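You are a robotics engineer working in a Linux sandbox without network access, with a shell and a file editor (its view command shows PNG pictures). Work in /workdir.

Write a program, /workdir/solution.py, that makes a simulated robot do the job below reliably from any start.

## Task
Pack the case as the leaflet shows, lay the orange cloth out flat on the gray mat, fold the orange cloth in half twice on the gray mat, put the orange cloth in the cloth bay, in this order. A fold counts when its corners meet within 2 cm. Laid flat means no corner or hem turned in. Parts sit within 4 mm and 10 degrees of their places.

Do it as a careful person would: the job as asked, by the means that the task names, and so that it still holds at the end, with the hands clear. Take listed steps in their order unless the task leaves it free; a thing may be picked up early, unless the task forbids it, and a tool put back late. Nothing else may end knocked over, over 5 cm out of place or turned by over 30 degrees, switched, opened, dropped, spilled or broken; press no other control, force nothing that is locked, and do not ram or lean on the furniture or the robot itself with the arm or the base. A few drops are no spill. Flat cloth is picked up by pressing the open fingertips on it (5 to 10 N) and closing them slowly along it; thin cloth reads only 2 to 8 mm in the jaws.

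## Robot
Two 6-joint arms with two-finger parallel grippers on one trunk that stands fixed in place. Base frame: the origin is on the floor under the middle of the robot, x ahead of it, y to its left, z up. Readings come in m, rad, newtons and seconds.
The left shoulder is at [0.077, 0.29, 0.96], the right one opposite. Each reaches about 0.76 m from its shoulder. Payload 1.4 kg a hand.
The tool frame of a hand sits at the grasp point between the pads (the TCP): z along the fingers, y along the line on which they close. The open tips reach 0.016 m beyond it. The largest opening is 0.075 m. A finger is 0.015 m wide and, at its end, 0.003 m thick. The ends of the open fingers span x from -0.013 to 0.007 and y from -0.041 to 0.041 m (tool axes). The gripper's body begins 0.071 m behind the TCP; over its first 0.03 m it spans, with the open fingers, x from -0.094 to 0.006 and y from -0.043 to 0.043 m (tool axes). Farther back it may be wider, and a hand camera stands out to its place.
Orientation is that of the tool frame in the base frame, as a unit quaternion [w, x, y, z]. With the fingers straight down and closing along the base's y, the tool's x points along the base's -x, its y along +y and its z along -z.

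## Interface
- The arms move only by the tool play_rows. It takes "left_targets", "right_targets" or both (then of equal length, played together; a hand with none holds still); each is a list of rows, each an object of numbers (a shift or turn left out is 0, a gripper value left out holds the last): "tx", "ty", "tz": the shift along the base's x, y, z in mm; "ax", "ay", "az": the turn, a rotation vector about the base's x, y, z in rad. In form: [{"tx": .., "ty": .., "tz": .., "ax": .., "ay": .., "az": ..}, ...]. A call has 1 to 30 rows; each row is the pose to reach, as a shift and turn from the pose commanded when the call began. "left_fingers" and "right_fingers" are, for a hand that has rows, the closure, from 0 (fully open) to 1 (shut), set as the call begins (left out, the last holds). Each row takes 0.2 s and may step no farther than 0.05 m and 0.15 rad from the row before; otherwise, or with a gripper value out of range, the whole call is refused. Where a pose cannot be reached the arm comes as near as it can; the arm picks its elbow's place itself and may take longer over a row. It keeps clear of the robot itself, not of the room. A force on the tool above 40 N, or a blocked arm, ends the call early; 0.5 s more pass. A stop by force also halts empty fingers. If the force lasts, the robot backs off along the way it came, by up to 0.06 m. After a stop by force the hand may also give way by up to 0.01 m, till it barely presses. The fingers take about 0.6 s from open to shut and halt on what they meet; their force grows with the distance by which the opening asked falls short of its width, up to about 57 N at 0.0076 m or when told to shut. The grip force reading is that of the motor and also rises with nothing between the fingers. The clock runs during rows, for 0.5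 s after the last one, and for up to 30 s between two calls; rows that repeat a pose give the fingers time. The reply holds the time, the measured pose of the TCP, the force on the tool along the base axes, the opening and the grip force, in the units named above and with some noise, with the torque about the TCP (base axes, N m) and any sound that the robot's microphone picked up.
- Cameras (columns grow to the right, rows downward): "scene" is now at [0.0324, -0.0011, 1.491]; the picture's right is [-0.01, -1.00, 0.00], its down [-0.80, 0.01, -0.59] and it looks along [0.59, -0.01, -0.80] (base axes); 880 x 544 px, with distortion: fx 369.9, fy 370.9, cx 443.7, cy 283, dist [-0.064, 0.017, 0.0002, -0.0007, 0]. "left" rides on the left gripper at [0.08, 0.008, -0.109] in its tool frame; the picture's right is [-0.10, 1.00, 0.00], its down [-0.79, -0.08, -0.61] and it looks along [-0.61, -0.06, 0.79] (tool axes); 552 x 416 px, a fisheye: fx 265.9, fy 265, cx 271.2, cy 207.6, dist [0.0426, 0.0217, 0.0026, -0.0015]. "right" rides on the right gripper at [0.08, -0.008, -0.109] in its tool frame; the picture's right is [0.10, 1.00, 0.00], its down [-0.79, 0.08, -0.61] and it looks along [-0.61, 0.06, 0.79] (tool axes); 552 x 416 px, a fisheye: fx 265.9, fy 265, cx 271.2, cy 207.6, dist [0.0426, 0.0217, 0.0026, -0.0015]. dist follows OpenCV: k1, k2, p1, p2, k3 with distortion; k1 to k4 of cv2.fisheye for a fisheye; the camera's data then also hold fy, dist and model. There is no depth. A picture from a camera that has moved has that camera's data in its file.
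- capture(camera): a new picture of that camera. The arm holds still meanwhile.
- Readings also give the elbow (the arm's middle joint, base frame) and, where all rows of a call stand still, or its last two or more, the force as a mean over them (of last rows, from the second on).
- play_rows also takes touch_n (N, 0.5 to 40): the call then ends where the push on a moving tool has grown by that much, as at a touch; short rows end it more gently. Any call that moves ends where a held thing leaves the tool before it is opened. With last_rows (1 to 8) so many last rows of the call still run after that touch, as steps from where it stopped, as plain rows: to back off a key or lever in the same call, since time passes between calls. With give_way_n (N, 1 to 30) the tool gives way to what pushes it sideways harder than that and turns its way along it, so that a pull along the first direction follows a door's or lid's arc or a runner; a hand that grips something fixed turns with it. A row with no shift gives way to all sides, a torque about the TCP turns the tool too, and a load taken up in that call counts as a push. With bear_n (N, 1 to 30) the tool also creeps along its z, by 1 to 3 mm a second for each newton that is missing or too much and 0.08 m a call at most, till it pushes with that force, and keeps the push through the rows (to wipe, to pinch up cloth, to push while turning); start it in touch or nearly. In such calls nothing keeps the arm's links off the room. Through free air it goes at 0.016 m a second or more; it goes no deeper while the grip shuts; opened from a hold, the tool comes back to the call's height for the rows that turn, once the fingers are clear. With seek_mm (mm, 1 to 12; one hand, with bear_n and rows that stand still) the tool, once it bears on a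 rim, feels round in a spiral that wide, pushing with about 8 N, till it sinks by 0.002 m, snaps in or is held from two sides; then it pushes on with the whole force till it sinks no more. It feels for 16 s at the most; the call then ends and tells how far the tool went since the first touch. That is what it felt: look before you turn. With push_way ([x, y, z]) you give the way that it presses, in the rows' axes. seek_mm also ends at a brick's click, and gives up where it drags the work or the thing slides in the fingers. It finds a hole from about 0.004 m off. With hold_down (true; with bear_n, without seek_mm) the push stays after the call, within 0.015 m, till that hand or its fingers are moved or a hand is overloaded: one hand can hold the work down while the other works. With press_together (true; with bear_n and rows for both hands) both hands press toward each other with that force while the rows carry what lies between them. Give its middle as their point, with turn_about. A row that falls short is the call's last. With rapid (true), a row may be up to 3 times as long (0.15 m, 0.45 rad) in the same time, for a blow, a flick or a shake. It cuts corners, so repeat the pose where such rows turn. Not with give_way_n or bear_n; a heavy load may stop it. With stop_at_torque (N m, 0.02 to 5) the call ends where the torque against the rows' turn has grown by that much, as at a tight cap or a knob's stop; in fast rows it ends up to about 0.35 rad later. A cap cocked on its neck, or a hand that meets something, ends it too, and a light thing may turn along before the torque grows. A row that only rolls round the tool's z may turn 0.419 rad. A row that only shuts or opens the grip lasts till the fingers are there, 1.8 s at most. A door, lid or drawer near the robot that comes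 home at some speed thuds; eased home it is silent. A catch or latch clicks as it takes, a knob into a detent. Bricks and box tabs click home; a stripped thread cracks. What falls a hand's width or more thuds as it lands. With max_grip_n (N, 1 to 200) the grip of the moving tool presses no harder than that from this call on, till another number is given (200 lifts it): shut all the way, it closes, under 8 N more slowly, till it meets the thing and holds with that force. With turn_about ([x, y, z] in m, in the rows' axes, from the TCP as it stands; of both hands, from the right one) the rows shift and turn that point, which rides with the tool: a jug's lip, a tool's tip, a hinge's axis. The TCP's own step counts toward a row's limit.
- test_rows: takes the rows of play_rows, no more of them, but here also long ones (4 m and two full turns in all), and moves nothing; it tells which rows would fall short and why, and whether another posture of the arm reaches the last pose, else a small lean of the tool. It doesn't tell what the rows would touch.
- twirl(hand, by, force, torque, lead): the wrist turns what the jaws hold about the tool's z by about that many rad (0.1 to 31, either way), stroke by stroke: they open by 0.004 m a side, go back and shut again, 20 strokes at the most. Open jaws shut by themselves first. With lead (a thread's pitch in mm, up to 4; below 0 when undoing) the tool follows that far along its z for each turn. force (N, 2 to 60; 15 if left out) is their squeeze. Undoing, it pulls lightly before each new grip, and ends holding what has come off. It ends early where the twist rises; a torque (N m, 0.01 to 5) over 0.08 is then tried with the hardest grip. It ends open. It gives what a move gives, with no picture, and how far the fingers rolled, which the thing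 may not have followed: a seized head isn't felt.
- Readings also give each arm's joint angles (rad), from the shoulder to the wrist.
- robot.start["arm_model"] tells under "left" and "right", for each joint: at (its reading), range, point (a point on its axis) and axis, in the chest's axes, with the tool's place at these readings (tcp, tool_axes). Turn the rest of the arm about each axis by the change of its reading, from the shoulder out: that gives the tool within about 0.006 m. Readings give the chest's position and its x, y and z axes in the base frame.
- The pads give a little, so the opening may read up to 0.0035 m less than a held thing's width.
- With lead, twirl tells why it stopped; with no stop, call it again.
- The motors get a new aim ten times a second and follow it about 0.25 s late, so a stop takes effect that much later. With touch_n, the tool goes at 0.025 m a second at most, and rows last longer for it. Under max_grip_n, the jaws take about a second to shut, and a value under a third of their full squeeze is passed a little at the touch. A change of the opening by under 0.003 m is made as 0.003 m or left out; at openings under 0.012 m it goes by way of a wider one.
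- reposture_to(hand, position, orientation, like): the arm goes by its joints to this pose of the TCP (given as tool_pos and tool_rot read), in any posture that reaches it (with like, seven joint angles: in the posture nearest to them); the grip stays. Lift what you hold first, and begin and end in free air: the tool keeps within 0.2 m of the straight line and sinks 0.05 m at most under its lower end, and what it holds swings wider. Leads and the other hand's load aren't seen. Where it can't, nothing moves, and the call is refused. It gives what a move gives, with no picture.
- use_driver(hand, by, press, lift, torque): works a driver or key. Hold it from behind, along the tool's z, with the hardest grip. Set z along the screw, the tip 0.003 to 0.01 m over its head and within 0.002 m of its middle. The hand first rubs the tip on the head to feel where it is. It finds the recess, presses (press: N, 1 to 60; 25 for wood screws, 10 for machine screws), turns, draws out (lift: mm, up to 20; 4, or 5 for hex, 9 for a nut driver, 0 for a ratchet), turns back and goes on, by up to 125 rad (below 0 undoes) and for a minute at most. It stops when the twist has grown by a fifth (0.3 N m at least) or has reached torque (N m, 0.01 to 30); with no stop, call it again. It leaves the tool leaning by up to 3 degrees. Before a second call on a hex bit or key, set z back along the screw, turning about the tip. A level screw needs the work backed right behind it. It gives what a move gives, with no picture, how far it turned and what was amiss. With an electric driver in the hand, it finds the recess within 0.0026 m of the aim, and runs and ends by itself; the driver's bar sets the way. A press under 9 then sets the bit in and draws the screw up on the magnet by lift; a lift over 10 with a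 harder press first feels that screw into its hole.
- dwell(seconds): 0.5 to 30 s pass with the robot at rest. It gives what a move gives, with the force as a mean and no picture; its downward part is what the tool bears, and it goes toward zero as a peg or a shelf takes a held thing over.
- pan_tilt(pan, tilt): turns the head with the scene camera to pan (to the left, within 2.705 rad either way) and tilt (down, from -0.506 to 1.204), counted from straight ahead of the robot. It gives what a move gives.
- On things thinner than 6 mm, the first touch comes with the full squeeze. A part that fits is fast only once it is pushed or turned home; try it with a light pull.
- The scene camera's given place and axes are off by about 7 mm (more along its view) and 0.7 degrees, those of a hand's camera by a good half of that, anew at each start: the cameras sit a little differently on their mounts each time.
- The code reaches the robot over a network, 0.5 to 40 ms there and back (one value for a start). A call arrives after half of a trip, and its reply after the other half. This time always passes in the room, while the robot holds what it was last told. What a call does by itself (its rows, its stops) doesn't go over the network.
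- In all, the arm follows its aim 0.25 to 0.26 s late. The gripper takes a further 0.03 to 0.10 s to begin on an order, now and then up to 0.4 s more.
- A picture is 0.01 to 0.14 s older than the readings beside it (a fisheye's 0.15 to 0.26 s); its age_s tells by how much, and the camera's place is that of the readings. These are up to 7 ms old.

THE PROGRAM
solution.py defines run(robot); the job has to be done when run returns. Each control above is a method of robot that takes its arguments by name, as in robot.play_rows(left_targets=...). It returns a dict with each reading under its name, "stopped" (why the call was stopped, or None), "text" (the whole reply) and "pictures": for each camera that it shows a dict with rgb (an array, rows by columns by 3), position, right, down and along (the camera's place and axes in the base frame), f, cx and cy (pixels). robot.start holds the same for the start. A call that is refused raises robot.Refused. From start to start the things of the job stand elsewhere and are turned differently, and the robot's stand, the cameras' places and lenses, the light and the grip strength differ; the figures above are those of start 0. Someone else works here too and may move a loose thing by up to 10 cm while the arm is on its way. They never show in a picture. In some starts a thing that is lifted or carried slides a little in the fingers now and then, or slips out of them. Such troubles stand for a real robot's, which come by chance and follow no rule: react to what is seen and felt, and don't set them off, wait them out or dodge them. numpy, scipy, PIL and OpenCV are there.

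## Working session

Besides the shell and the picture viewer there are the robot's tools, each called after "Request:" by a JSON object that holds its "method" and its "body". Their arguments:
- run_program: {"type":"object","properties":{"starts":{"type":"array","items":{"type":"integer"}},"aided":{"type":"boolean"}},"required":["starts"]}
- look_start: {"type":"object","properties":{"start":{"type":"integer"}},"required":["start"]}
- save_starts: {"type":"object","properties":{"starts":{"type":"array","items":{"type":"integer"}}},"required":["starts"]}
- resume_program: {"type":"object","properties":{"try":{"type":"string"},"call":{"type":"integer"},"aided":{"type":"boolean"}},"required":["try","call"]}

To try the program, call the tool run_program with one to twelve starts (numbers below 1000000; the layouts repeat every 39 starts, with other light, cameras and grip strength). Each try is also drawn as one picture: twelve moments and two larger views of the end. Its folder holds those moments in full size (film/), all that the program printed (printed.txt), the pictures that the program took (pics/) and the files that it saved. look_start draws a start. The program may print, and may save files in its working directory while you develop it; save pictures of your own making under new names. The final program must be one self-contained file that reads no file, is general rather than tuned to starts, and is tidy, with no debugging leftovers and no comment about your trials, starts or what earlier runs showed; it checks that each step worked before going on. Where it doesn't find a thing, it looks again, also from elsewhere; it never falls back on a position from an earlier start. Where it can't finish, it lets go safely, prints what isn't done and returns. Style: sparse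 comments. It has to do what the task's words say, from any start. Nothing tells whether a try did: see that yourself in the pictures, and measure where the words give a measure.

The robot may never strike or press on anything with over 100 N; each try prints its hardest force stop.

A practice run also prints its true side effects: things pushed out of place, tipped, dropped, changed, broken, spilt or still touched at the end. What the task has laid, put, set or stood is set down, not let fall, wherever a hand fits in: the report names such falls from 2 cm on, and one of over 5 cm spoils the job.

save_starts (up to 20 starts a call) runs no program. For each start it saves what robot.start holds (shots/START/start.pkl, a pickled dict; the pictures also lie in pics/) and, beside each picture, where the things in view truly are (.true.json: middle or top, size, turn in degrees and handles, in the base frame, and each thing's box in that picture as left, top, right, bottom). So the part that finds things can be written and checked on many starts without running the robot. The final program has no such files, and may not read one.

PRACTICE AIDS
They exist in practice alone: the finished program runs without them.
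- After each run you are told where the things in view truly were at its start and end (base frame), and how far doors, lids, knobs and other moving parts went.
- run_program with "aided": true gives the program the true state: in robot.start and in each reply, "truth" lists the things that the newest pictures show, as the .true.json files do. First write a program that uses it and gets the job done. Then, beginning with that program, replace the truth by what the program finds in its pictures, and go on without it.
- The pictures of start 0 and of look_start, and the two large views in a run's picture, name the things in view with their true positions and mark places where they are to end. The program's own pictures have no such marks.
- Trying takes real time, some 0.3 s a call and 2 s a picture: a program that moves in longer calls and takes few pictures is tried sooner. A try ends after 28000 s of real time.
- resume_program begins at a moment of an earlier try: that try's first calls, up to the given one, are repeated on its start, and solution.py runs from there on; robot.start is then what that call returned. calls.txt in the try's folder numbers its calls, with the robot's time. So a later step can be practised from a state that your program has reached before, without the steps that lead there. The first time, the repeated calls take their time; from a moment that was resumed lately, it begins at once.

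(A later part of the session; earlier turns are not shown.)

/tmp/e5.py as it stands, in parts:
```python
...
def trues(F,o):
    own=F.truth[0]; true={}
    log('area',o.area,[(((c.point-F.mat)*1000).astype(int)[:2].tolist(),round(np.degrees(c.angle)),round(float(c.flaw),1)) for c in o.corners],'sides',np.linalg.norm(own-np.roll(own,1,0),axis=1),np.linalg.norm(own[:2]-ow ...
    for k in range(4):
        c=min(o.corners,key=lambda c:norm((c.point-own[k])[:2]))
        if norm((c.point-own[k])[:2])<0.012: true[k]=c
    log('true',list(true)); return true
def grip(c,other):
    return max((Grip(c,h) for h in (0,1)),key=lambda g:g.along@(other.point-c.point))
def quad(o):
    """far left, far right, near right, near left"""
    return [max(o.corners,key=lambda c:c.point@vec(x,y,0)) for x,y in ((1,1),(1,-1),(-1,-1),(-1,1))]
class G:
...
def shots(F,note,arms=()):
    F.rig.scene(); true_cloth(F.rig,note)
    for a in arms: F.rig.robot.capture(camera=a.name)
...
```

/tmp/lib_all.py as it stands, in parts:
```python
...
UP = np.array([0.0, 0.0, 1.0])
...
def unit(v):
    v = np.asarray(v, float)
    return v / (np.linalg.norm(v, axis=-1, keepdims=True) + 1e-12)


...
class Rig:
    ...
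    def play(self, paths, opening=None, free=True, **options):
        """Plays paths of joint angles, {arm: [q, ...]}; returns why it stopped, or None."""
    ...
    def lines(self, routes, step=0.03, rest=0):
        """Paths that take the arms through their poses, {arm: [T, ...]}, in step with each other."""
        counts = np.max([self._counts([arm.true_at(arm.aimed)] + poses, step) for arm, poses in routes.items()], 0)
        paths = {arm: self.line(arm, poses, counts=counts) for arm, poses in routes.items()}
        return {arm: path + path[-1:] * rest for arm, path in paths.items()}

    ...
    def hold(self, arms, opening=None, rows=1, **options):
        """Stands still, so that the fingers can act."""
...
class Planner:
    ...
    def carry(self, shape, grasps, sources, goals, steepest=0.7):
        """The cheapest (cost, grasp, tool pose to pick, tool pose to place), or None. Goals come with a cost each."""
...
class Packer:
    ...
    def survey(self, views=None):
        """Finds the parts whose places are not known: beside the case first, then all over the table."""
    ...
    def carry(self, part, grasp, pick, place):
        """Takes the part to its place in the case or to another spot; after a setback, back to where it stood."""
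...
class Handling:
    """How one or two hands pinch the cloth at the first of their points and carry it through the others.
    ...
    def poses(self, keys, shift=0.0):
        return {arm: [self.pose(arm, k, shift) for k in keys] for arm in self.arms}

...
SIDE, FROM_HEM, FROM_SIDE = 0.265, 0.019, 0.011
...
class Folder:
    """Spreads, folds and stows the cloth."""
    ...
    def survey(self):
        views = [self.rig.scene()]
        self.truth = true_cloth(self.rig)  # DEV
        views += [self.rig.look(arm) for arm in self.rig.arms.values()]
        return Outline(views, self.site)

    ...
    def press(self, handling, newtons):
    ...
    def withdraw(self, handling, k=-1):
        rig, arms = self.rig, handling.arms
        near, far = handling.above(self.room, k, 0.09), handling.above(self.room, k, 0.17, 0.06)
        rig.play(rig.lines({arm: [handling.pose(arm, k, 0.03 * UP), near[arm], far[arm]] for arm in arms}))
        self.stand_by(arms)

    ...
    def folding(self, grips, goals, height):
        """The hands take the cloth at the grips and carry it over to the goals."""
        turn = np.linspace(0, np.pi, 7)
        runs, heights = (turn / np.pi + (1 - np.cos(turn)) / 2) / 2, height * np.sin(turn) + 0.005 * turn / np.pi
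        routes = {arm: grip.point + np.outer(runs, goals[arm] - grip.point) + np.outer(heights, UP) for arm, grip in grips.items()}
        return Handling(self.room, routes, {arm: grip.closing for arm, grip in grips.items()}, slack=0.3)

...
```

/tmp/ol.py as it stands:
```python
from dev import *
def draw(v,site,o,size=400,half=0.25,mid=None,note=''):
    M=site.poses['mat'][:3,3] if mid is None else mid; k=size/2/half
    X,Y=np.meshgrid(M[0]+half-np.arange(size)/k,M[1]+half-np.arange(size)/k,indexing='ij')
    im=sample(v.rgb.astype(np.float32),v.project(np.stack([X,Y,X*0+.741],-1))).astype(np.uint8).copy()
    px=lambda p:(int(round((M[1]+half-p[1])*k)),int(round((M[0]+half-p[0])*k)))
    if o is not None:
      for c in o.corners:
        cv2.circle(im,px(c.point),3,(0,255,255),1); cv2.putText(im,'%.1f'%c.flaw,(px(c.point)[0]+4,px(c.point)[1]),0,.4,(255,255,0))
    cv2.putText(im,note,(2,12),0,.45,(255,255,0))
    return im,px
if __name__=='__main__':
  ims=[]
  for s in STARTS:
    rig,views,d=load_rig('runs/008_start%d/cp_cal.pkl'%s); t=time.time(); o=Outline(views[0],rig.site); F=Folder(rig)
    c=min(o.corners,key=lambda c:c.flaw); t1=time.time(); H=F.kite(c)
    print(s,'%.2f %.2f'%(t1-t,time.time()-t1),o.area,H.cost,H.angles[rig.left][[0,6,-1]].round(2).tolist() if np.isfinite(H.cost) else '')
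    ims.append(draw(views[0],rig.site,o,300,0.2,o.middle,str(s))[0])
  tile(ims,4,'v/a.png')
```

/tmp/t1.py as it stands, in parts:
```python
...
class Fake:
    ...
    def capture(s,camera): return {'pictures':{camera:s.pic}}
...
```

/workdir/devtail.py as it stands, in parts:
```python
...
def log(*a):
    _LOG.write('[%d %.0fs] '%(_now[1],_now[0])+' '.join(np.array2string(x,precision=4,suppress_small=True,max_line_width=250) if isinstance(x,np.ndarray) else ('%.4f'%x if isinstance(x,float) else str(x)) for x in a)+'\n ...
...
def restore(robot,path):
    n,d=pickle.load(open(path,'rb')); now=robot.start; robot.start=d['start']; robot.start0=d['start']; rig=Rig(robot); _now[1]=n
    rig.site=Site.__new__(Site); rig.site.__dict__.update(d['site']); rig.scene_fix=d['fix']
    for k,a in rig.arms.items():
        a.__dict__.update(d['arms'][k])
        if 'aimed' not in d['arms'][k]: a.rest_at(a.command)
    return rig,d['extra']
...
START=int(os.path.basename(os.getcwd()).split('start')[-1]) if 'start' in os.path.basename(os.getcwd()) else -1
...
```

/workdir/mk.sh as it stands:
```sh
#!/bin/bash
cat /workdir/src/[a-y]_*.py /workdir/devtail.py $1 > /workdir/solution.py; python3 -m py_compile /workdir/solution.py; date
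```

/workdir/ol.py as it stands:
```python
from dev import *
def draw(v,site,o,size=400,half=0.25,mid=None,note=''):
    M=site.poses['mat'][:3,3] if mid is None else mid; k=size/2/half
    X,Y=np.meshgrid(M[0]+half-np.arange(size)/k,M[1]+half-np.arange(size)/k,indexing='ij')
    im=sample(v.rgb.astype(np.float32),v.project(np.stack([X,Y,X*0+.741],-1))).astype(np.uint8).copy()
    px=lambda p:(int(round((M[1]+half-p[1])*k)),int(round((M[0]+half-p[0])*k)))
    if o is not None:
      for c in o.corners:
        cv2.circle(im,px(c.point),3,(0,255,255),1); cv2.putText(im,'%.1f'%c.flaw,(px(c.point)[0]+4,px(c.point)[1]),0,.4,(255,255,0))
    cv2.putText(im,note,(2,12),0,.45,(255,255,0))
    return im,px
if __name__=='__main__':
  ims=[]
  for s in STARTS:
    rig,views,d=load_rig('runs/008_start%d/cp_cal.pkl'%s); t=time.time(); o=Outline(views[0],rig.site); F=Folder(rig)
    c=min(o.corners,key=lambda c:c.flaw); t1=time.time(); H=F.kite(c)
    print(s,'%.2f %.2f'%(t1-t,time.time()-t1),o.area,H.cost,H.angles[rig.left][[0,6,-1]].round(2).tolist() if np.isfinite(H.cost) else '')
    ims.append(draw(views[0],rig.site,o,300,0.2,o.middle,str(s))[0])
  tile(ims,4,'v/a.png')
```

```bash
cd /workdir; cat src/c_arm.py; cat devtail.py
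```

```text
OPEN, TIP = 0.075, 0.016
# A finger's outline: (tool x, distance outward from its inner face, tool z).
FINGER_BACK = np.array([[0.0053, 0.0028, 0.0154], [0.0054, 0.0076, -0.0116], [0.0059, 0.0231, -0.0504]])
FINGER_FACE = np.array([[0.0043, 0.0004, 0.0165], [-0.0078, -0.0002, 0.0135], [-0.0466, 0.0019, -0.0303]])
FINGER_ROOT = np.array([[0.006, 0.025, -0.066], [0.006, 0.0, -0.066], [-0.075, 0.0, -0.066], [-0.075, 0.025, -0.066]])
CAMERA_AT = {"left": vec(0.080, 0.008, -0.1096), "right": vec(0.080, -0.008, -0.1096)}


def on_finger(points, side, width):
    return points * (1, side, 1) + (0, side * width / 2, 0)


def finger_edges(width):
    edges = []
    for side in (-1, 1):
        back, face = on_finger(FINGER_BACK, side, width), on_finger(FINGER_FACE, side, width)
        edges += [line_edge(back[k], back[k + 1], (0, side, 0), ANY, count) for k, count in enumerate((10, 22))]
        edges += [line_edge(face[k], face[k + 1], (0, -side, 0), ANY, count) for k, count in enumerate((4, 20))]
        edges.append(np.tile(np.r_[(back[0] + face[0]) / 2, 0, 1, 0, UP, ANY, 0], (3, 1)))
    return np.vstack(edges)


def twist_rates(point, origin, axes=np.eye(3)):
    """How a pose at the point moves with shifts along, and turns about, the axes through the origin."""
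    return np.block([[axes, np.cross(axes.T, point - origin).T], [np.zeros((3, 3)), axes]])


class Arm:
    """One arm: its readings, its commanded pose and a learnt map from readings to the tool's true pose."""

    # Spreads of the joints' zeros, sag and play; the base, the links and the tool; a passing local error.
    DOUBT = np.r_[[0.05] * 6, [0.03] * 6, [0.002] * 6, [0.015] * 6,
                  ([0.002] * 3 + [0.004] * 3) * 4, [0.002] * 3, [0.008] * 3, [0.0005] * 3, [0.002] * 3]

    def __init__(self, name, start):
        self.name = name
        self.side = 1 if name == "left" else -1
        self.chain = Chain(start["arm_model"][name], pose(start["chest position"], np.array(start["chest axes"]).T))
        self.base = self.chain.points[0]
        self.q, self.heading = self.chain.home, np.zeros(6)
        self.lag = vec(0.005, 0.010, 0.009, 0.007, 0.005, 0.008)
        self.forget()
        self.take(start)
        self.command, self.aimed, self.way = self.chain.tool.copy(), self.q, np.zeros(6)
        self.told_mount = inverse(self.command) @ View(start["pictures"][name]).told
        self.mount = pose(CAMERA_AT[name], self.told_mount[:3, :3])

    def forget(self):
        self.errors, self.cov = np.zeros(len(self.DOUBT)), np.diag(self.DOUBT ** 2)

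    def recall(self, view):
        """Takes up the readings at which a picture was made."""
        self.set_reading(self.chain.forward(view.q)[0], view.q)
        self.heading, self.width = view.heading, view.opening

    def take(self, reply):
        """Takes in the readings of a reply."""
        w, x, y, z = reply[self.name + "_tool_rot"]
        self.width = reply[self.name + "_gripper_width"]
        self.squeeze = reply[self.name + "_gripper_force"]
        self.force = np.array(reply.get(self.name + "_mean force", reply[self.name + "_contact_force"]), float)
        joints = np.array(reply[self.name + "_joint angles"])[self.chain.used]
        self.set_reading(pose(reply[self.name + "_tool_pos"], Rotation.from_quat([x, y, z, w]).as_matrix()), joints)

    def set_reading(self, T, near):
        q = self.chain.solve(T, near)[0]
        keep = np.exp(-norm(q - self.q) / 0.6)
        self.errors[-6:] *= keep
        self.cov[-6:] *= keep
        self.cov[:, -6:] *= keep
        self.cov[-6:, -6:] += np.diag(self.DOUBT[-6:] ** 2) * (1 - keep ** 2)
        self.heading = np.clip(self.heading + (q - self.q) / 0.01, -1, 1)
        self.q, self.read = q, T

    def rest_at(self, command):
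        """Goes on from where the arm stands, after a move that did not end where it was aimed."""
        self.command, self.aimed = command, self.q
        self.way = np.clip((self.chain.solve(command, self.q)[0] - self.q) / self.lag, -1, 1)

    def _model(self, q, heading):
        """The true tool pose at these readings, its Jacobian and its rates by the learnt errors."""
        T, J, points = self.chain.forward(q)
        masses = np.array([points[2], points[3], apply(T, (-0.035, 0, -0.09))])
        share = np.array([[0, 0, 0], [0.8, 0.8, 1], [0, 0.8, 1], [0, 0, 1], [0, 0, 1], [0, 0, 1]])
        lever = np.sum(share[..., None] * (masses - points[:, None]), 1)
        load = np.sum(J[3:].T * np.cross(lever, -UP), 1) / 0.3 - (0, 2, 1.6, 0, 0, 0)
        e = self.errors
        T, J, points = self.chain.forward(q + e[:6] + e[6:12] * load + e[12:18] * heading)
        at = T[:3, 3]
        rates = [J, J * load, J * heading, twist_rates(at, self.base)]
        for i in range(1, 5):
            axis, link = J[3:, i], unit(np.cross(J[3:, i], np.cross(points[i + 1] - points[i], J[3:, i])))
            rates.append(twist_rates(at, points[i], np.c_[axis, link, np.cross(axis, link)]))
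        rates = np.hstack(rates + [twist_rates(at, at, T[:3, :3]), np.eye(6)])
        return nudged(T, rates[:, 18:] @ e[18:]), J, rates

    def true_at(self, q):
        return self._model(q, self.heading)[0]

    @property
    def T(self):
        return self.true_at(self.q)

    @property
    def at(self):
        return self.T[:3, 3]

    def doubt(self):
        rates = self._model(self.q, self.heading)[2]
        return rates @ self.cov @ rates.T

    def learn(self, T, information):
        """Takes in a measured true pose of the tool."""
        noise = np.linalg.inv(information + np.eye(6)) + spread(0.0002, 0.0008)
        before = self.errors.copy()
        for _ in range(3):
            guess, _, rates = self._model(self.q, self.heading)
            gain = self.cov @ rates.T @ np.linalg.inv(rates @ self.cov @ rates.T + noise)
            self.errors = before + gain @ (gap(guess, T) + rates @ (self.errors - before))
        self.cov = self.cov - gain @ rates @ self.cov
        self.cov = (self.cov + self.cov.T) / 2

    def joints_for(self, T, near=None):
        """The readings at which the tool truly has this pose, and their margin to the joints' ends."""
        if near is None:
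            near = self.guess(T)
        aim, margin = self.chain.forward(near)[0], -1.0
        for _ in range(4):
            miss = gap(self.true_at(near), T)
            aim = nudged(aim, miss)
            near, margin = self.chain.solve(aim, near)
            if norm(miss) < 0.004 or margin <= -1:
                break
        return near, margin

    def guess(self, T):
        """Joint angles from which the solver finds the elbow-up posture."""
        q, bend, _ = self.chain.postures(T)
        return q[0] - self.errors[:6] + vec(0, -0.5, 1, -0.5, 0, 0) * max(0.5 - bend[0], 0)

    def ease(self, T):
        """How far the joints stay from their ends and the elbow from straight at this pose; negative: out of reach."""
        q, margin = self.joints_for(T)
        shoulder, elbow, wrist = self.chain.forward(q)[2][1:4]
        return min(margin - 0.06, np.arccos(unit(elbow - shoulder) @ unit(wrist - elbow)) - 0.4)

    def hide_fingers(self, view):
        T, width = view.T @ inverse(self.mount), view.opening
        for side in (-1, 1):
            view.cover(apply(T, on_finger(np.vstack([FINGER_BACK[:2], FINGER_FACE]), side, width)), 2)
            view.cover(apply(T, on_finger(np.vstack([FINGER_BACK[1:], FINGER_FACE[2:], FINGER_ROOT]), side, width)))
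        rail = np.array([(0.008, y, -0.064) for y in np.linspace(-0.065, 0.065, 5)]
                        + [(0.008, y, -0.16) for y in (-0.06, 0.0, 0.06)])
        view.cover(apply(T, rail))

    def fit_mount(self, views):
        """Finds where the camera sits from the fingers' outline in its pictures."""
        T, cov = pose(self.mount[:3, 3]), spread(0.004, 0.005)
        for view in views:
            view.T = self.mount

        def edges_of(moved, view):
            return placed(finger_edges(view.opening), moved @ inverse(T))

        fit = Fit(views, edges_of, search_pose(views, edges_of, T, cov), cov, (4, 3, 2, 2), T)
        if fit.share > 0.4:
            self.mount = T @ inverse(fit.T) @ self.mount
        return fit.share > 0.4


class Unfinished(Exception):
    """A step that could not be done."""


class Rig:
    """The robot, moved and seen in the frame of the workplace."""

    ROW_KEYS = ("tx", "ty", "tz", "ax", "ay", "az")

    def __init__(self, robot):
        self.robot = robot
        self.arms = {name: Arm(name, robot.start) for name in HANDS}
        self.left, self.right = self.arms["left"], self.arms["right"]
        self.site, self.reply, self.scene_fix = None, robot.start, np.eye(4)

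    def _take(self, reply):
        self.reply = reply
        for arm in self.arms.values():
            arm.take(reply)
        return reply

    def _rows(self, arm, poses):
        return [dict(zip(self.ROW_KEYS, map(float, gap(arm.command, T) * (1e3, 1e3, 1e3, 1, 1, 1)))) for T in poses]

    @staticmethod
    def _commands(arm, path):
        """Poses to command for a path of joint angles, each joint led by what its friction holds it back."""
        poses, last, way = [], arm.command, arm.way
        for before, q in zip([arm.aimed] + path, path):
            way = np.clip(way + (q - before) / 0.0015, -1, 1)
            T = arm.chain.forward(q + arm.lag * way)[0]
            step = gap(last, T)
            last = nudged(last, step / max(1.0, norm(step[:3]) / 0.049, norm(step[3:]) / 0.148))
            poses.append(last)
        return poses, way

    def play(self, paths, opening=None, free=True, **options):
        """Plays paths of joint angles, {arm: [q, ...]}; returns why it stopped, or None."""
        count = max(len(path) for path in paths.values())
        for first in range(0, count, 30):
            call, plans = dict(options), {}
            for arm, path in paths.items():
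                path = (list(path) + [path[-1]] * count)[first:min(first + 30, count)]
                plans[arm] = (arm.command, path[-1], *self._commands(arm, path))
                call[arm.name + "_targets"] = self._rows(arm, plans[arm][2])
                width = opening.get(arm) if isinstance(opening, dict) else opening
                if width is not None:
                    call[arm.name + "_fingers"] = float(np.clip(1 - width / OPEN, 0, 1))
            reply = self._take(self.robot.play_rows(**call))
            stopped = reply["stopped"] or ("as far as the arm can" in reply["text"] and "the arm fell short") or None
            for arm, (began, goal, poses, way) in plans.items():
                if stopped:
                    arm.rest_at(arm.read if "measured" in stopped else self._command_at_stop(arm, [began] + poses))
                else:
                    arm.command, arm.aimed, arm.way = poses[-1], goal, way
                    if free:
                        self._trim(arm, goal)
            if stopped:
                return stopped
        return None

    @staticmethod
    def _command_at_stop(arm, poses):
        line = np.array([T[:3, 3] for T in poses])
        nearest = poses[int(np.argmin(np.linalg.norm(line - arm.read[:3, 3], axis=1)))]
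        way = unit(line[-1] - line[0])
        return shifted(nearest, way * (way @ (arm.read[:3, 3] - nearest[:3, 3])))

    @staticmethod
    def _trim(arm, goal):
        """Puts a part of the last miss down to a commanded pose that is not where it was thought to be."""
        miss = gap(arm.chain.forward(goal)[0], arm.read)
        arm.command = nudged(arm.command, miss * (0.8 if norm(miss[:3]) > 0.006 else 0.25))

    @staticmethod
    def _counts(marks, step):
        """Rows needed between the poses, each a step (or 3.5 times that in rad) long."""
        ways = [gap(a, b) for a, b in zip(marks, marks[1:])]
        return [int(np.ceil(max(norm(way[:3]) / step, norm(way[3:]) / min(3.5 * step + 0.02, 0.12), 1e-6)))
                for way in ways]

    def line(self, arm, poses, step=0.03, start=None, counts=None):
        """Joint angles along straight lines through the poses."""
        path, q = [], arm.aimed if start is None else start
        marks = [arm.true_at(q)] + list(poses)
        for now, T, count in zip(marks, poses, self._counts(marks, step) if counts is None else counts):
            for k in range(count):
                q, margin = arm.joints_for(nudged(now, gap(now, T) * (k + 1) / count), q)
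                if margin < -0.03:
                    raise Unfinished("a pose is out of the %s arm's reach" % arm.name)
                path.append(q)
        return path

    def lines(self, routes, step=0.03, rest=0):
        """Paths that take the arms through their poses, {arm: [T, ...]}, in step with each other."""
        counts = np.max([self._counts([arm.true_at(arm.aimed)] + poses, step) for arm, poses in routes.items()], 0)
        paths = {arm: self.line(arm, poses, counts=counts) for arm, poses in routes.items()}
        return {arm: path + path[-1:] * rest for arm, path in paths.items()}

    def swing(self, arm, T, step=0.04, start=None):
        """Joint angles along an easy arc to the pose."""
        q = arm.aimed if start is None else start
        goal, margin = arm.joints_for(T)
        if margin < -0.03:
            raise Unfinished("a pose is out of the %s arm's reach" % arm.name)
        marks = [arm.chain.forward(q + (goal - q) * s)[0] for s in np.linspace(0, 1, 7)]
        ways = np.array([gap(a, b) for a, b in zip(marks, marks[1:])])
        cost = np.maximum(np.linalg.norm(ways[:, :3], axis=1) / step, np.linalg.norm(ways[:, 3:], axis=1) / (3 * step))
        count = int(np.ceil(6 * cost.max() + 1e-6))
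        return [q + (goal - q) * s for s in np.r_[np.arange(1, count), count - 0.3, count] / count]

    def move(self, arm, poses, step=0.03, opening=None, rest=0, **options):
        path = self.line(arm, poses, step)
        return self.play({arm: path + path[-1:] * rest}, opening, **options)

    def go(self, goals, opening=None, step=0.04):
        return self.play({arm: (path := self.swing(arm, T, step)) + path[-1:] for arm, T in goals.items()}, opening)

    def hold(self, arms, opening=None, rows=1, **options):
        """Stands still, so that the fingers can act."""
        call = dict(options)
        for arm in arms:
            call[arm.name + "_targets"] = [{"tx": 0.0}] * rows
            if opening is not None:
                call[arm.name + "_fingers"] = float(np.clip(1 - opening / OPEN, 0, 1))
        return self._take(self.robot.play_rows(**call))

    def line_up(self, arm, T, tolerance, tries=4):
        """Comes down onto a pose by the same short way each time, aiming off by what it missed the time before."""
        aim, aside = T, 0.002 * unit(np.cross(UP, T[:3, 3] - arm.base))
        for _ in range(tries):
            top = shifted(aim, aside + 0.007 * UP)
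            stopped = self.move(arm, [top, top, shifted(aim, 0.004 * UP), aim], 0.02, rest=1, free=False)
            miss = gap(arm.T, T)
            log('   line up', miss * 1000)  # DEV
            if stopped or norm(miss[:3] * (1, 1, 0.4)) < tolerance:
                break
            aim = nudged(aim, miss * (0.85 if norm(miss[:3]) > 0.0025 else 0.4))
        return stopped

    def reachable(self, arm, path):
        """Whether the robot itself finds these joint angles in reach and clear of its own body."""
        picks = [path[i] for i in np.unique(np.linspace(0, len(path) - 1, 30).astype(int))]
        rows = self._rows(arm, [arm.chain.forward(q)[0] for q in picks])
        try:
            return "short" not in self.robot.test_rows(**{arm.name + "_targets": rows})["text"]
        except self.robot.Refused:
            return False

    def snapshot(self, arm):
        view = View(self.robot.capture(camera=arm.name)["pictures"][arm.name])
        arm.set_reading(view.told @ inverse(arm.told_mount), arm.q)
        view.q, view.heading, view.opening = arm.q, arm.heading, arm.width
        return view

    def look(self, arm, covers=(), pressing=False):
        """A picture from the arm's camera. The fixtures in it refine what is known of the arm, unless a load bends it."""
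        return self.register(arm, self.snapshot(arm), covers, pressing)

    def register(self, arm, view, covers=(), pressing=False):
        view.T = arm.T @ arm.mount
        arm.hide_fingers(view)
        open_view = view.blind
        for body in covers:
            view.cover(body)
        cov = 2 * arm.doubt() + (spread(0.003, 0.012) if pressing else spread(0.0007, 0.003))
        vague = np.sqrt(np.trace(cov[3:, 3:])) > 0.014
        fit = self.site.locate(view, arm.at, cov, search=vague)
        if not fit.good and not vague:
            fit = self.site.locate(view, arm.at, 9 * cov, search=True)
        if fit.good and not pressing:
            arm.learn(view.T @ inverse(arm.mount), fit.information / 2)
            view.T = arm.T @ arm.mount
        view.tool, view.blind, view.located = view.T @ inverse(arm.mount), open_view, fit.good
        return view

    def scene(self):
        view = View(self.robot.capture(camera="scene")["pictures"]["scene"])
        view.T = view.told @ self.scene_fix
        if self.site is None:
            self.site = Site(view)
        else:
            self.site.locate(view, apply(self.site.poses["case"], TABLE_Z * UP), spread(0.003, 0.004))
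        self.scene_fix = inverse(view.told) @ view.T
        return view

    def face(self, point):
        """Turns the head to a point."""
        way = point - View(self.robot.start["pictures"]["scene"]).eye
        tilt = np.arctan2(-way[2], np.hypot(way[0], way[1]))
        self._take(self.robot.pan_tilt(pan=float(np.arctan2(way[1], way[0])), tilt=float(min(tilt, 1.2))))

    def park(self, arms, opening=None):
        """Swings the arms out to the sides, out of the scene camera's way."""
        self.go({arm: pose(arm.base * (1, 1, 0) + (0.05, 0.27 * arm.side, 0.96), facing_down(1.4 * arm.side))
                 for arm in arms}, opening)

    def hover(self, arm, point, yaw=0.0, lean=0.0):
        """The most upright pose in reach at a point; yaw and lean count from the arm's own direction."""
        bearing = np.arctan2(*(point - arm.base)[1::-1])
        for extra in np.arange(0.0, 1.0, 0.1):
            T = pose(point, rot_z(bearing) @ rot([0, -lean - extra, 0]) @ facing_down(yaw))
            if arm.ease(T) > 0.06:
                break
        return T

    def calibrate(self):
        """Finds the fixtures, then learns each arm's errors from pictures of them. Returns all the views."""
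        self.go({arm: shifted(arm.T, (0, 0, max(0.0, 0.97 - arm.at[2]))) for arm in self.arms.values()}, OPEN)
        self.park(self.arms.values())
        for point in ((0.36, -0.14), (0.4, 0.0), (0.33, -0.25), (0.3, -0.1)):
            self.face(vec(*point, TABLE_Z))
            self.site = None
            overview = self.scene()
            if self.site.found:
                break
        else:
            raise Unfinished("the case and the mat were not found")
        case, mat = self.site.poses["case"], self.site.poses["mat"]
        tours = {
            self.right: [(case, (-0.03, -0.03, 0.93), 0.0, 0.075), (case, (-0.05, 0.02, 0.88), 0.9, 0.05),
                         (case, (0.06, -0.21, 0.95), 0.5, 0.075), (case, (-0.02, -0.25, 0.95), -0.9, 0.04),
                         (case, (-0.04, -0.26, 0.96), 1.2, 0.075)],
            self.left: [(mat, (-0.03, -0.17, 0.95), -0.5, 0.075), (mat, (-0.02, -0.1, 0.9), 0.3, 0.04),
                        (mat, (0.02, 0.0, 0.96), 0.0, 0.06), (mat, (-0.04, 0.1, 0.92), -1.0, 0.075)]}
        views = {}
        for arm, tour in tours.items():
            views[arm] = []
            for frame, point, yaw, opening in tour:
                self.go({arm: self.hover(arm, apply(frame, point), yaw)}, opening)
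                views[arm].append(self.snapshot(arm))
            self.park([arm], OPEN)
        for arm in tours:
            if not arm.fit_mount(views[arm]):
                raise Unfinished("the %s hand's fingers were not made out" % arm.name)
        for final in (False, True):
            for arm in tours:
                arm.forget()
                for view in views[arm]:
                    arm.recall(view)
                    self.register(arm, view)
                arm.take(self.reply)
            located = [overview] + [view for arm in tours for view in views[arm] if view.located]
            for _ in range(0 if final else 3):
                self.site.adjust(located)
        self.scene_fix = inverse(overview.told) @ overview.T
        if any(sum(view.located for view in views[arm]) < 2 for arm in tours):
            raise Unfinished("the hands' cameras did not find the case and the mat")
        return [overview] + views[self.right]

# ---- dev only ----
import pickle, time as _time, traceback, os
_LOG=open('log.txt','w')
_now=[0.0,0]
def log(*a):
    _LOG.write('[%d %.0fs] '%(_now[1],_now[0])+' '.join(np.array2string(x,precision=4,suppress_small=True,max_line_width=250) if isinstance(x,np.ndarray) else ('%.4f'%x if isinstance(x,float) else str(x)) for x in a)+'\n'); _LOG.flush()
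class Tap:
    def __init__(s,robot):
        s.r=robot; s.start=robot.start; s.Refused=robot.Refused; s.rec=[]; s.truth=robot.start.get('truth'); s.hook=None
    def __getattr__(s,n):
        f=getattr(s.r,n)
        def g(**k):
            _now[1]+=1
            r=f(**k); _now[0]=r.get('time',_now[0])
            if r.get('truth'): s.truth=r['truth']
            if r.get('stopped'): log('  STOP',r['stopped'][:250])
            for l in r.get('text','').split('\n'):
                if 'as far as the arm' in l and n!='test_rows': log('  SHORT',l[:200])
            s.rec.append((n,k,r)); return r
        return g
def checkpoint(name,rig,**extra):
    rb=rig.robot; rig.robot=None
    try: pickle.dump((_now[1],dict(site=rig.site.__dict__,fix=rig.scene_fix,arms={n:{k:v for k,v in a.__dict__.items() if k!='chain'} for n,a in rig.arms.items()},start=rb.start0 if 'start0' in rb.__dict__ else rb.start,extra=extra)),open('cp_%s.pkl'%name,'wb'))
    finally: rig.robot=rb
    log('checkpoint',name,'call',_now[1])
def restore(robot,path):
    n,d=pickle.load(open(path,'rb')); now=robot.start; robot.start=d['start']; robot.start0=d['start']; rig=Rig(robot); _now[1]=n
    rig.site=Site.__new__(Site); rig.site.__dict__.update(d['site']); rig.scene_fix=d['fix']
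    for k,a in rig.arms.items():
        a.__dict__.update(d['arms'][k])
        if 'aimed' not in d['arms'][k]: a.rest_at(a.command)
    return rig,d['extra']
_V={}; _look=Rig.look; _scene=Rig.scene
def _keep(rig,v):
    _V[_now[1]]=pack_views([v])[0]; _V['site']=rig.site.__dict__; return v
Rig.look=lambda self,*a,**k:_keep(self,_look(self,*a,**k))
Rig.scene=lambda self,*a,**k:_keep(self,_scene(self,*a,**k))
def run(robot):
    robot=Tap(robot); t=_time.time()
    try: experiment(robot)
    except Exception:
        log(traceback.format_exc()); print(traceback.format_exc()[-600:])
    finally:
        log('wall',_time.time()-t); pickle.dump((robot.start,robot.rec),open('rec.pkl','wb')); pickle.dump(_V,open('views.pkl','wb'))
def pack_views(views): return [{k:v for k,v in w.__dict__.items() if k not in ('_tones','shades')} for w in views]
def unpack_views(ds):
    out=[]
    for d in ds:
        v=View.__new__(View); v.__dict__.update(d); v._tones={}; v.shades=None; out.append(v)
    return out
START=int(os.path.basename(os.getcwd()).split('start')[-1]) if 'start' in os.path.basename(os.getcwd()) else -1
def quick(robot):
    """calibration from the 008 runs, without the tour"""
    n,d=pickle.load(open('/workdir/runs/008_start%d/cp_cal.pkl'%START,'rb')); rig=Rig(robot)
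    rig.site=Site.__new__(Site); rig.site.__dict__.update(d['site']); rig.scene_fix=d['fix']
    for k,a in rig.arms.items():
        for key in ('errors','cov','mount'): setattr(a,key,d['arms'][k][key])
    rig.go({arm: shifted(arm.T, (0, 0, max(0.0, 0.97 - arm.at[2]))) for arm in rig.arms.values()}, OPEN)
    rig.park(rig.arms.values()); rig.face(apply(rig.site.poses['mat'],(0,-0.06,TABLE_Z)))
    return rig
def true_cloth(rig,note=''):
    T=rig.robot.truth; m=[t for t in rig.robot.start['truth'] if t['name']=='gray mat'][0]['top']
    c=[t for t in T if t['name']=='orange cloth']
    if not c: log(note,'cloth not in truth'); return None,None
    c=c[0]; own=np.array(c['own_corners'])-(m[0],m[1],0)
    log(note,'TRUE open',c['lies_open'],'top',c['top_z'],'corners',(own-(0,0,TABLE_Z)).round(3).__mul__(1000).astype(int).tolist())
    M=rig.site.poses['mat']
    return apply(M,own),apply(M,np.array(c['centre'])-(m[0],m[1],0))
PICS=0
```

```bash
cd /workdir; cat rsheet.py; cat osheet.py; cat runs/019_start7/calls.txt | tail -80 | cut -c1-110
```

```text
import sys,cv2,pickle,numpy as np
# rsheet.py run out cols size call[:x0,y0,x1,y1] ...   (call numbers as in log.txt, from rec.pkl; env OFF = first call of a resumed run)
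import os
run,out,cols,size=sys.argv[1],sys.argv[2],int(sys.argv[3]),int(sys.argv[4]); off=int(os.environ.get('OFF',0))
start,rec=pickle.load(open(run+'/rec.pkl','rb')); ims=[]; crop=None
args=sys.argv[5:]
if args and args[0]=='all': args=[str(i+1+off)+(args[1] if len(args)>1 else '') for i,r in enumerate(rec) if r[0]=='capture']
for n in args:
    if ':' in n: n,c=n.split(':'); crop=list(map(int,c.split(','))) if c else None
    im=list(rec[int(n)-1-off][2]['pictures'].values())[0]['rgb'][...,::-1]
    if crop: im=im[crop[1]:crop[3],crop[0]:crop[2]]
    h=size*3//4; s=min(size/im.shape[1],h/im.shape[0]); im=cv2.resize(np.ascontiguousarray(im),None,fx=s,fy=s,interpolation=cv2.INTER_AREA if s<1 else cv2.INTER_CUBIC)
    o=np.zeros((h,size,3),np.uint8); o[:im.shape[0],:im.shape[1]]=im[:h,:size]; cv2.putText(o,n,(3,14),0,.5,(0,255,255),1); ims.append(o)
while len(ims)%cols: ims.append(ims[0]*0)
cv2.imwrite(out,np.vstack([np.hstack(ims[i:i+cols]) for i in range(0,len(ims),cols)]))
# osheet.py out cols size run[:calls] ...  top-down scene views with outline corners and true corners
from ol import *
import re,ast
out,cols,size=sys.argv[1],int(sys.argv[2]),int(sys.argv[3]); ims=[]
for a in sys.argv[4:]:
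    run,_,calls=a.partition(':'); run='runs/'+run; V=pickle.load(open(run+'/views.pkl','rb')); site=Site.__new__(Site); site.__dict__.update(V.pop('site')); txt=open(run+'/log.txt').read()
    for n in ([int(c) for c in calls.split(',')] if calls else [n for n in V if not V[n]['fisheye']]):
        v=unpack_views([V[n]])[0]; o=Outline([v],site); m=re.search(r'\[%d \d+s\].*TRUE open (\S+) top \S+ corners (.*)'%n,txt)
        half=float(os.environ.get('HALF',0.25)); mid=o.middle if 'HALF' in os.environ and o.area>0.001 else None
        im,px=draw(v,site,None if 'NOC' in os.environ else o,size,half,mid,note='%s:%d %s'%(run.split('start')[-1],n,m[1][:4] if m else ''))
        if m:
            for k,c in enumerate(ast.literal_eval(m[2])): p=px(apply(site.poses['mat'],vec(*c)/1000)); cv2.drawMarker(im,p,(0,0,255),0,6); cv2.putText(im,str(k),(p[0]-10,p[1]+12),0,.4,(80,80,255))
        ims.append(im)
    while not calls and len(ims)%cols: ims.append(ims[0]*0)
tile(ims,cols,out)
63 128.5 s play_rows
64 134.3 s play_rows
65 134.3 s capture
66 134.4 s capture
67 134.6 s capture
68 138.2 s play_rows
69 139.9 s play_rows
70 139.9 s capture
71 140.2 s capture
72 141.8 s play_rows
73 143.1 s play_rows
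74 145.2 s play_rows
75 147.6 s play_rows
76 150.4 s play_rows
77 150.4 s capture
78 150.5 s capture
79 150.6 s capture
80 154.1 s play_rows
81 155.8 s play_rows
82 155.8 s capture
83 155.9 s capture
84 157.7 s play_rows
85 159.1 s play_rows
86 161.1 s play_rows
87 163.6 s play_rows
88 166.1 s play_rows
89 166.2 s capture
90 166.3 s capture
91 166.5 s capture
92 174.2 s play_rows
93 175.8 s play_rows
94 175.8 s capture
95 176.0 s capture
96 177.9 s play_rows
97 179.8 s play_rows
98 185.3 s play_rows
99 186.5 s play_rows
100 186.5 s capture
101 186.6 s capture
102 186.6 s capture
103 189.2 s play_rows
104 189.2 s capture
105 189.3 s capture
106 189.4 s capture
107 192.0 s play_rows
108 192.0 s capture
109 192.1 s capture
110 192.2 s capture
111 193.1 s play_rows
112 193.1 s capture
113 193.2 s capture
114 193.2 s capture
115 195.6 s play_rows
116 201.4 s play_rows
117 201.4 s capture
118 201.5 s capture
119 201.7 s capture
120 205.4 s play_rows
121 206.7 s play_rows
122 206.8 s capture
123 208.6 s play_rows
124 209.9 s play_rows
125 211.7 s play_rows
126 212.6 s play_rows
127 212.6 s capture
128 212.7 s capture
129 215.1 s play_rows
130 215.2 s capture
131 215.2 s capture
132 217.9 s play_rows
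133 217.9 s capture
134 218.0 s capture
135 218.9 s play_rows
136 218.9 s capture
137 219.0 s capture
138 221.0 s play_rows
139 224.4 s play_rows
140 224.4 s capture
141 224.5 s capture
142 224.6 s capture
```

```bash
cd /workdir; OFF=88 python3 rsheet.py runs/019_start7 v/a.png 4 400 101: 102 105 106 109 110 113 114 128 131 134 137; OFF=88 python3 rsheet.py runs/019_start7 v/b.png 4 400 100:280,130,620,385 104 108 112 117 127 130 133 136 140; echo ok
```

```text
ok
```

View /workdir/v/a.png

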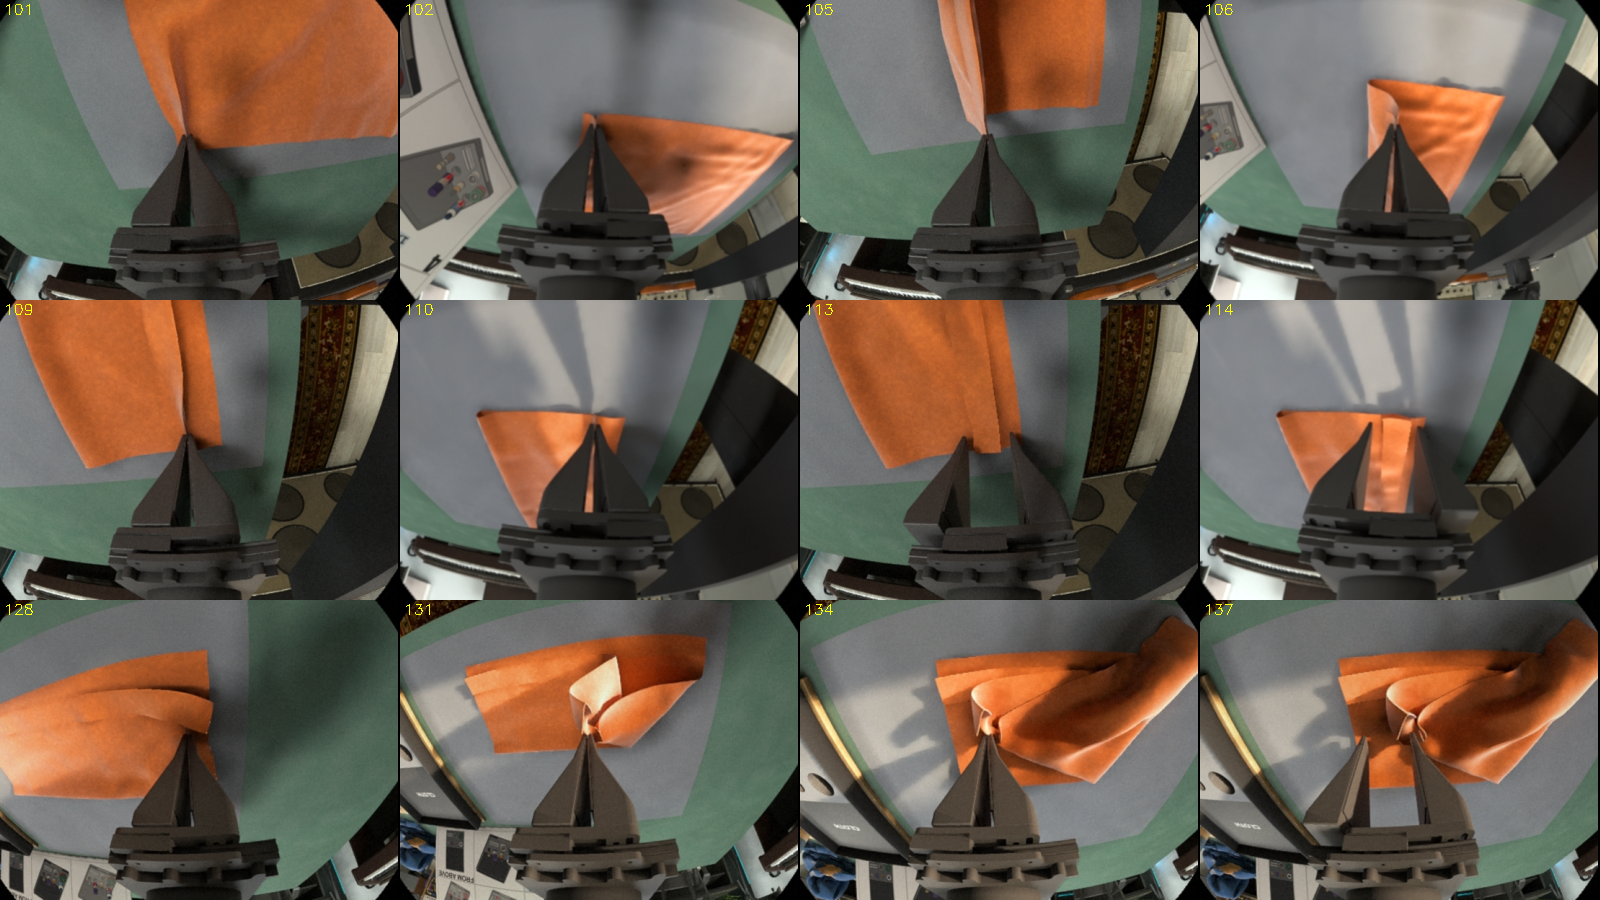

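View /workdir/v/b.png

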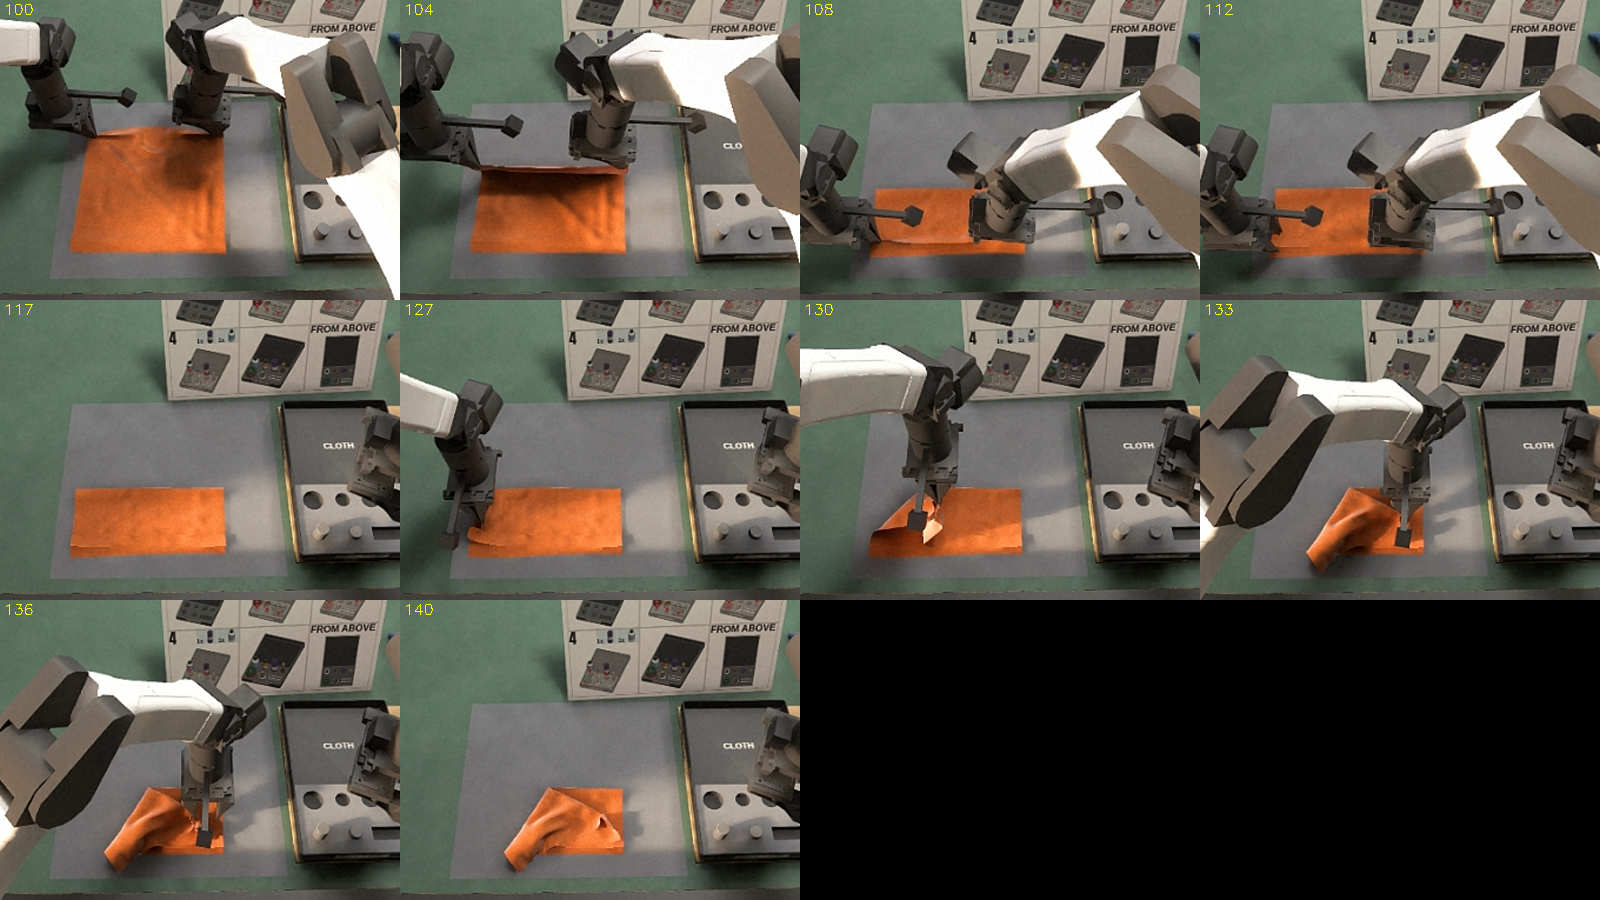

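```bash
cd /workdir
cat >> /tmp/common.py <<'E'
RUN=int(os.path.basename(os.getcwd())[:3]) if START>=0 else 0
def shut(F,H,newtons=7.0,slow=False):
    rig=F.rig; F.press(H,newtons)
    for a in H.arms: rig.robot.capture(camera=a.name)
    rig.hold(H.arms,0.0,1,**({'max_grip_n':7} if slow else {}))
    if slow: rig.hold(H.arms,0.0,1,max_grip_n=200)
    rig.play(rig.lines(H.poses([0],0.001*UP),rest=1),free=False)
    for a in H.arms: log('  shut',a.name,a.width,a.squeeze)
def hands(F,arms):
    for a in arms: F.rig.robot.capture(camera=a.name)
E
cat > /tmp/x.py <<'E'
def experiment(robot):
    rig,_=restore(robot,'/workdir/runs/017_start7/cp_s4.pkl'); F=Folder(rig); L,R=rig.left,rig.right
    v=RUN%2
    o=F.survey(); trues(F,o); fl,fr,nr,nl=quad(o)
    grips={L:grip(fl,fr),R:grip(fr,fl)}; ends={L:grip(nl,nr),R:grip(nr,nl)}
    inner={L:[0.014,0.024][v],R:[0.019,0.010][v]}
    for a,g in grips.items(): g.point=g.point+(inner[a]-0.015-FROM_HEM)*g.into
    H=F.folding(grips,{a:g.point+(0.004-FROM_HEM)*g.into for a,g in ends.items()},0.07)
    shut(F,H); shots(F,'pinched',H.arms); F.carry(H,range(1,4),0.02,0); shots(F,'top',H.arms); F.carry(H,range(4,7),0.02); shots(F,'arrived',H.arms)
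    rig.hold(H.arms,0.034,1); shots(F,'opened',H.arms); F.withdraw(H)
    o=F.survey(); trues(F,o)
    fl,fr,nr,nl=quad(o); into=unit(fr.point+nr.point-fl.point-nl.point)
    gl=G((fl.point+nl.point)/2+[0.005,0.009][v]*into,into); gr=G((fr.point+nr.point)/2-[0.0,0.022][v]*into,-into)
    H=Handling(F.room,{L:[gl.point,gl.point+0.06*UP+0.03*into],R:[gr.point,gr.point+0.06*UP-0.03*into]},{L:gl.closing,R:gr.closing},slack=0.3)
    shut(F,H,[8,16][v]); shots(F,'pinched',H.arms); F.carry(H,[1],0.02); shots(F,'top',H.arms); hands(F,H.arms)
E
cat /tmp/common.py /tmp/x.py > /tmp/e5.py; ./mk.sh /tmp/e5.py
```

```text
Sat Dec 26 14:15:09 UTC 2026
```

Request:
{"method": "resume_program", "body": {"try": "runs/017_start7", "call": 88, "aided": true}}

```text
start 7: the program ran to its end; ended at 215 s after 52 calls; force stops 0; side effects: care cloth is still touched; picture: runs/020_start7/film.png
truly, at the start (base frame, m): splicing block middle [0.474, -0.631, 0.755], turned 26.0 degrees; leader roll middle [0.389, -0.611, 0.748], turned 139.0 degrees; leader roll middle [0.383, -0.499, 0.757], turned -84.0 degrees; splicing roll middle [0.292, -0.558, 0.753], turned -172.0 degrees; head brush middle [0.461, -0.47, 0.784], turned 12.0 degrees; oil bottle middle [0.252, -0.619, 0.777], turned -132.0 degrees; head cleaner bottle middle [0.519, -0.488, 0.787], turned -111.0 degrees; swab tube middle [0.355, -0.419, 0.788], turned 50.0 degrees; orange cloth middle [0.414, 0.115, 0.757], its own corners [[0.416, 0.23, 0.741], [0.421, 0.134, 0.741], [0.478, 0.009, 0.741], [0.332, 0.11, 0.741]], 27% lying open; gray mat top [0.395, 0.04, 0.74], turned -90.0 degrees; cloth bay top [0.458, -0.282, 0.753], turned -90.0 degrees; case board middle [0.395, -0.36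, 0.744], turned -90.0 degrees; tape care case middle [0.395, -0.282, 0.774], turned -90.0 degrees
truly, at the end (base frame, m): splicing block middle [0.474, -0.631, 0.755], turned 26.0 degrees; leader roll middle [0.389, -0.611, 0.748], turned 139.0 degrees; splicing roll middle [0.292, -0.558, 0.753], turned -172.0 degrees; head brush middle [0.461, -0.47, 0.784], turned 12.0 degrees; oil bottle middle [0.252, -0.619, 0.777], turned -132.0 degrees; head cleaner bottle middle [0.519, -0.488, 0.787], turned -111.0 degrees; orange cloth middle [0.323, 0.041, 0.76], its own corners [[0.452, 0.057, 0.741], [0.264, -0.042, 0.808], [0.226, -0.062, 0.741], [0.313, 0.184, 0.741]], 45% lying open; gray mat top [0.395, 0.04, 0.74], turned -90.0 degrees; cloth bay top [0.458, -0.282, 0.753], turned -90.0 degrees; tape care case middle [0.395, -0.282, 0.774], turned -90.0 degrees; case board middle [0.395, -0.36, 0.744], turned -90.0 degrees; case leaflet middle [0.683, -0.161, 0.873], turned -87.0 degrees
```

Request:
{"method": "resume_program", "body": {"try": "runs/017_start7", "call": 88, "aided": true}}

```text
start 7: the program ran to its end; ended at 215 s after 52 calls; force stops 0; side effects: care cloth is still touched; picture: runs/021_start7/film.png
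truly, at the start (base frame, m): splicing block middle [0.474, -0.631, 0.755], turned 26.0 degrees; leader roll middle [0.389, -0.611, 0.748], turned 139.0 degrees; leader roll middle [0.383, -0.499, 0.757], turned -84.0 degrees; splicing roll middle [0.292, -0.558, 0.753], turned -172.0 degrees; head brush middle [0.461, -0.47, 0.784], turned 12.0 degrees; oil bottle middle [0.252, -0.619, 0.777], turned -132.0 degrees; head cleaner bottle middle [0.519, -0.488, 0.787], turned -111.0 degrees; swab tube middle [0.355, -0.419, 0.788], turned 50.0 degrees; orange cloth middle [0.414, 0.115, 0.757], its own corners [[0.416, 0.23, 0.741], [0.421, 0.134, 0.741], [0.478, 0.009, 0.741], [0.332, 0.11, 0.741]], 27% lying open; gray mat top [0.395, 0.04, 0.74], turned -90.0 degrees; cloth bay top [0.458, -0.282, 0.753], turned -90.0 degrees; case board middle [0.395, -0.36, 0.744], turned -90.0 degrees; tape care case middle [0.395, -0.282, 0.774], turned -90.0 degrees
truly, at the end (base frame, m): splicing block middle [0.474, -0.631, 0.755], turned 26.0 degrees; leader roll middle [0.389, -0.611, 0.748], turned 139.0 degrees; leader roll middle [0.383, -0.499, 0.757], turned -84.0 degrees; splicing roll middle [0.292, -0.558, 0.753], turned -172.0 degrees; head brush middle [0.461, -0.47, 0.784], turned 12.0 degrees; oil bottle middle [0.252, -0.619, 0.777], turned -132.0 degrees; head cleaner bottle middle [0.519, -0.488, 0.787], turned -111.0 degrees; swab tube middle [0.355, -0.419, 0.788], turned 50.0 degrees; orange cloth middle [0.319, 0.098, 0.759], its own corners [[0.26, 0.185, 0.815], [0.427, 0.044, 0.741], [0.269, -0.053, 0.741], [0.229, 0.21, 0.741]], 47% lying open; tape care case middle [0.395, -0.282, 0.774], turned -90.0 degrees; case leaflet middle [0.683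, -0.161, 0.873], turned -87.0 degrees; case board middle [0.395, -0.36, 0.744], turned -90.0 degrees
```

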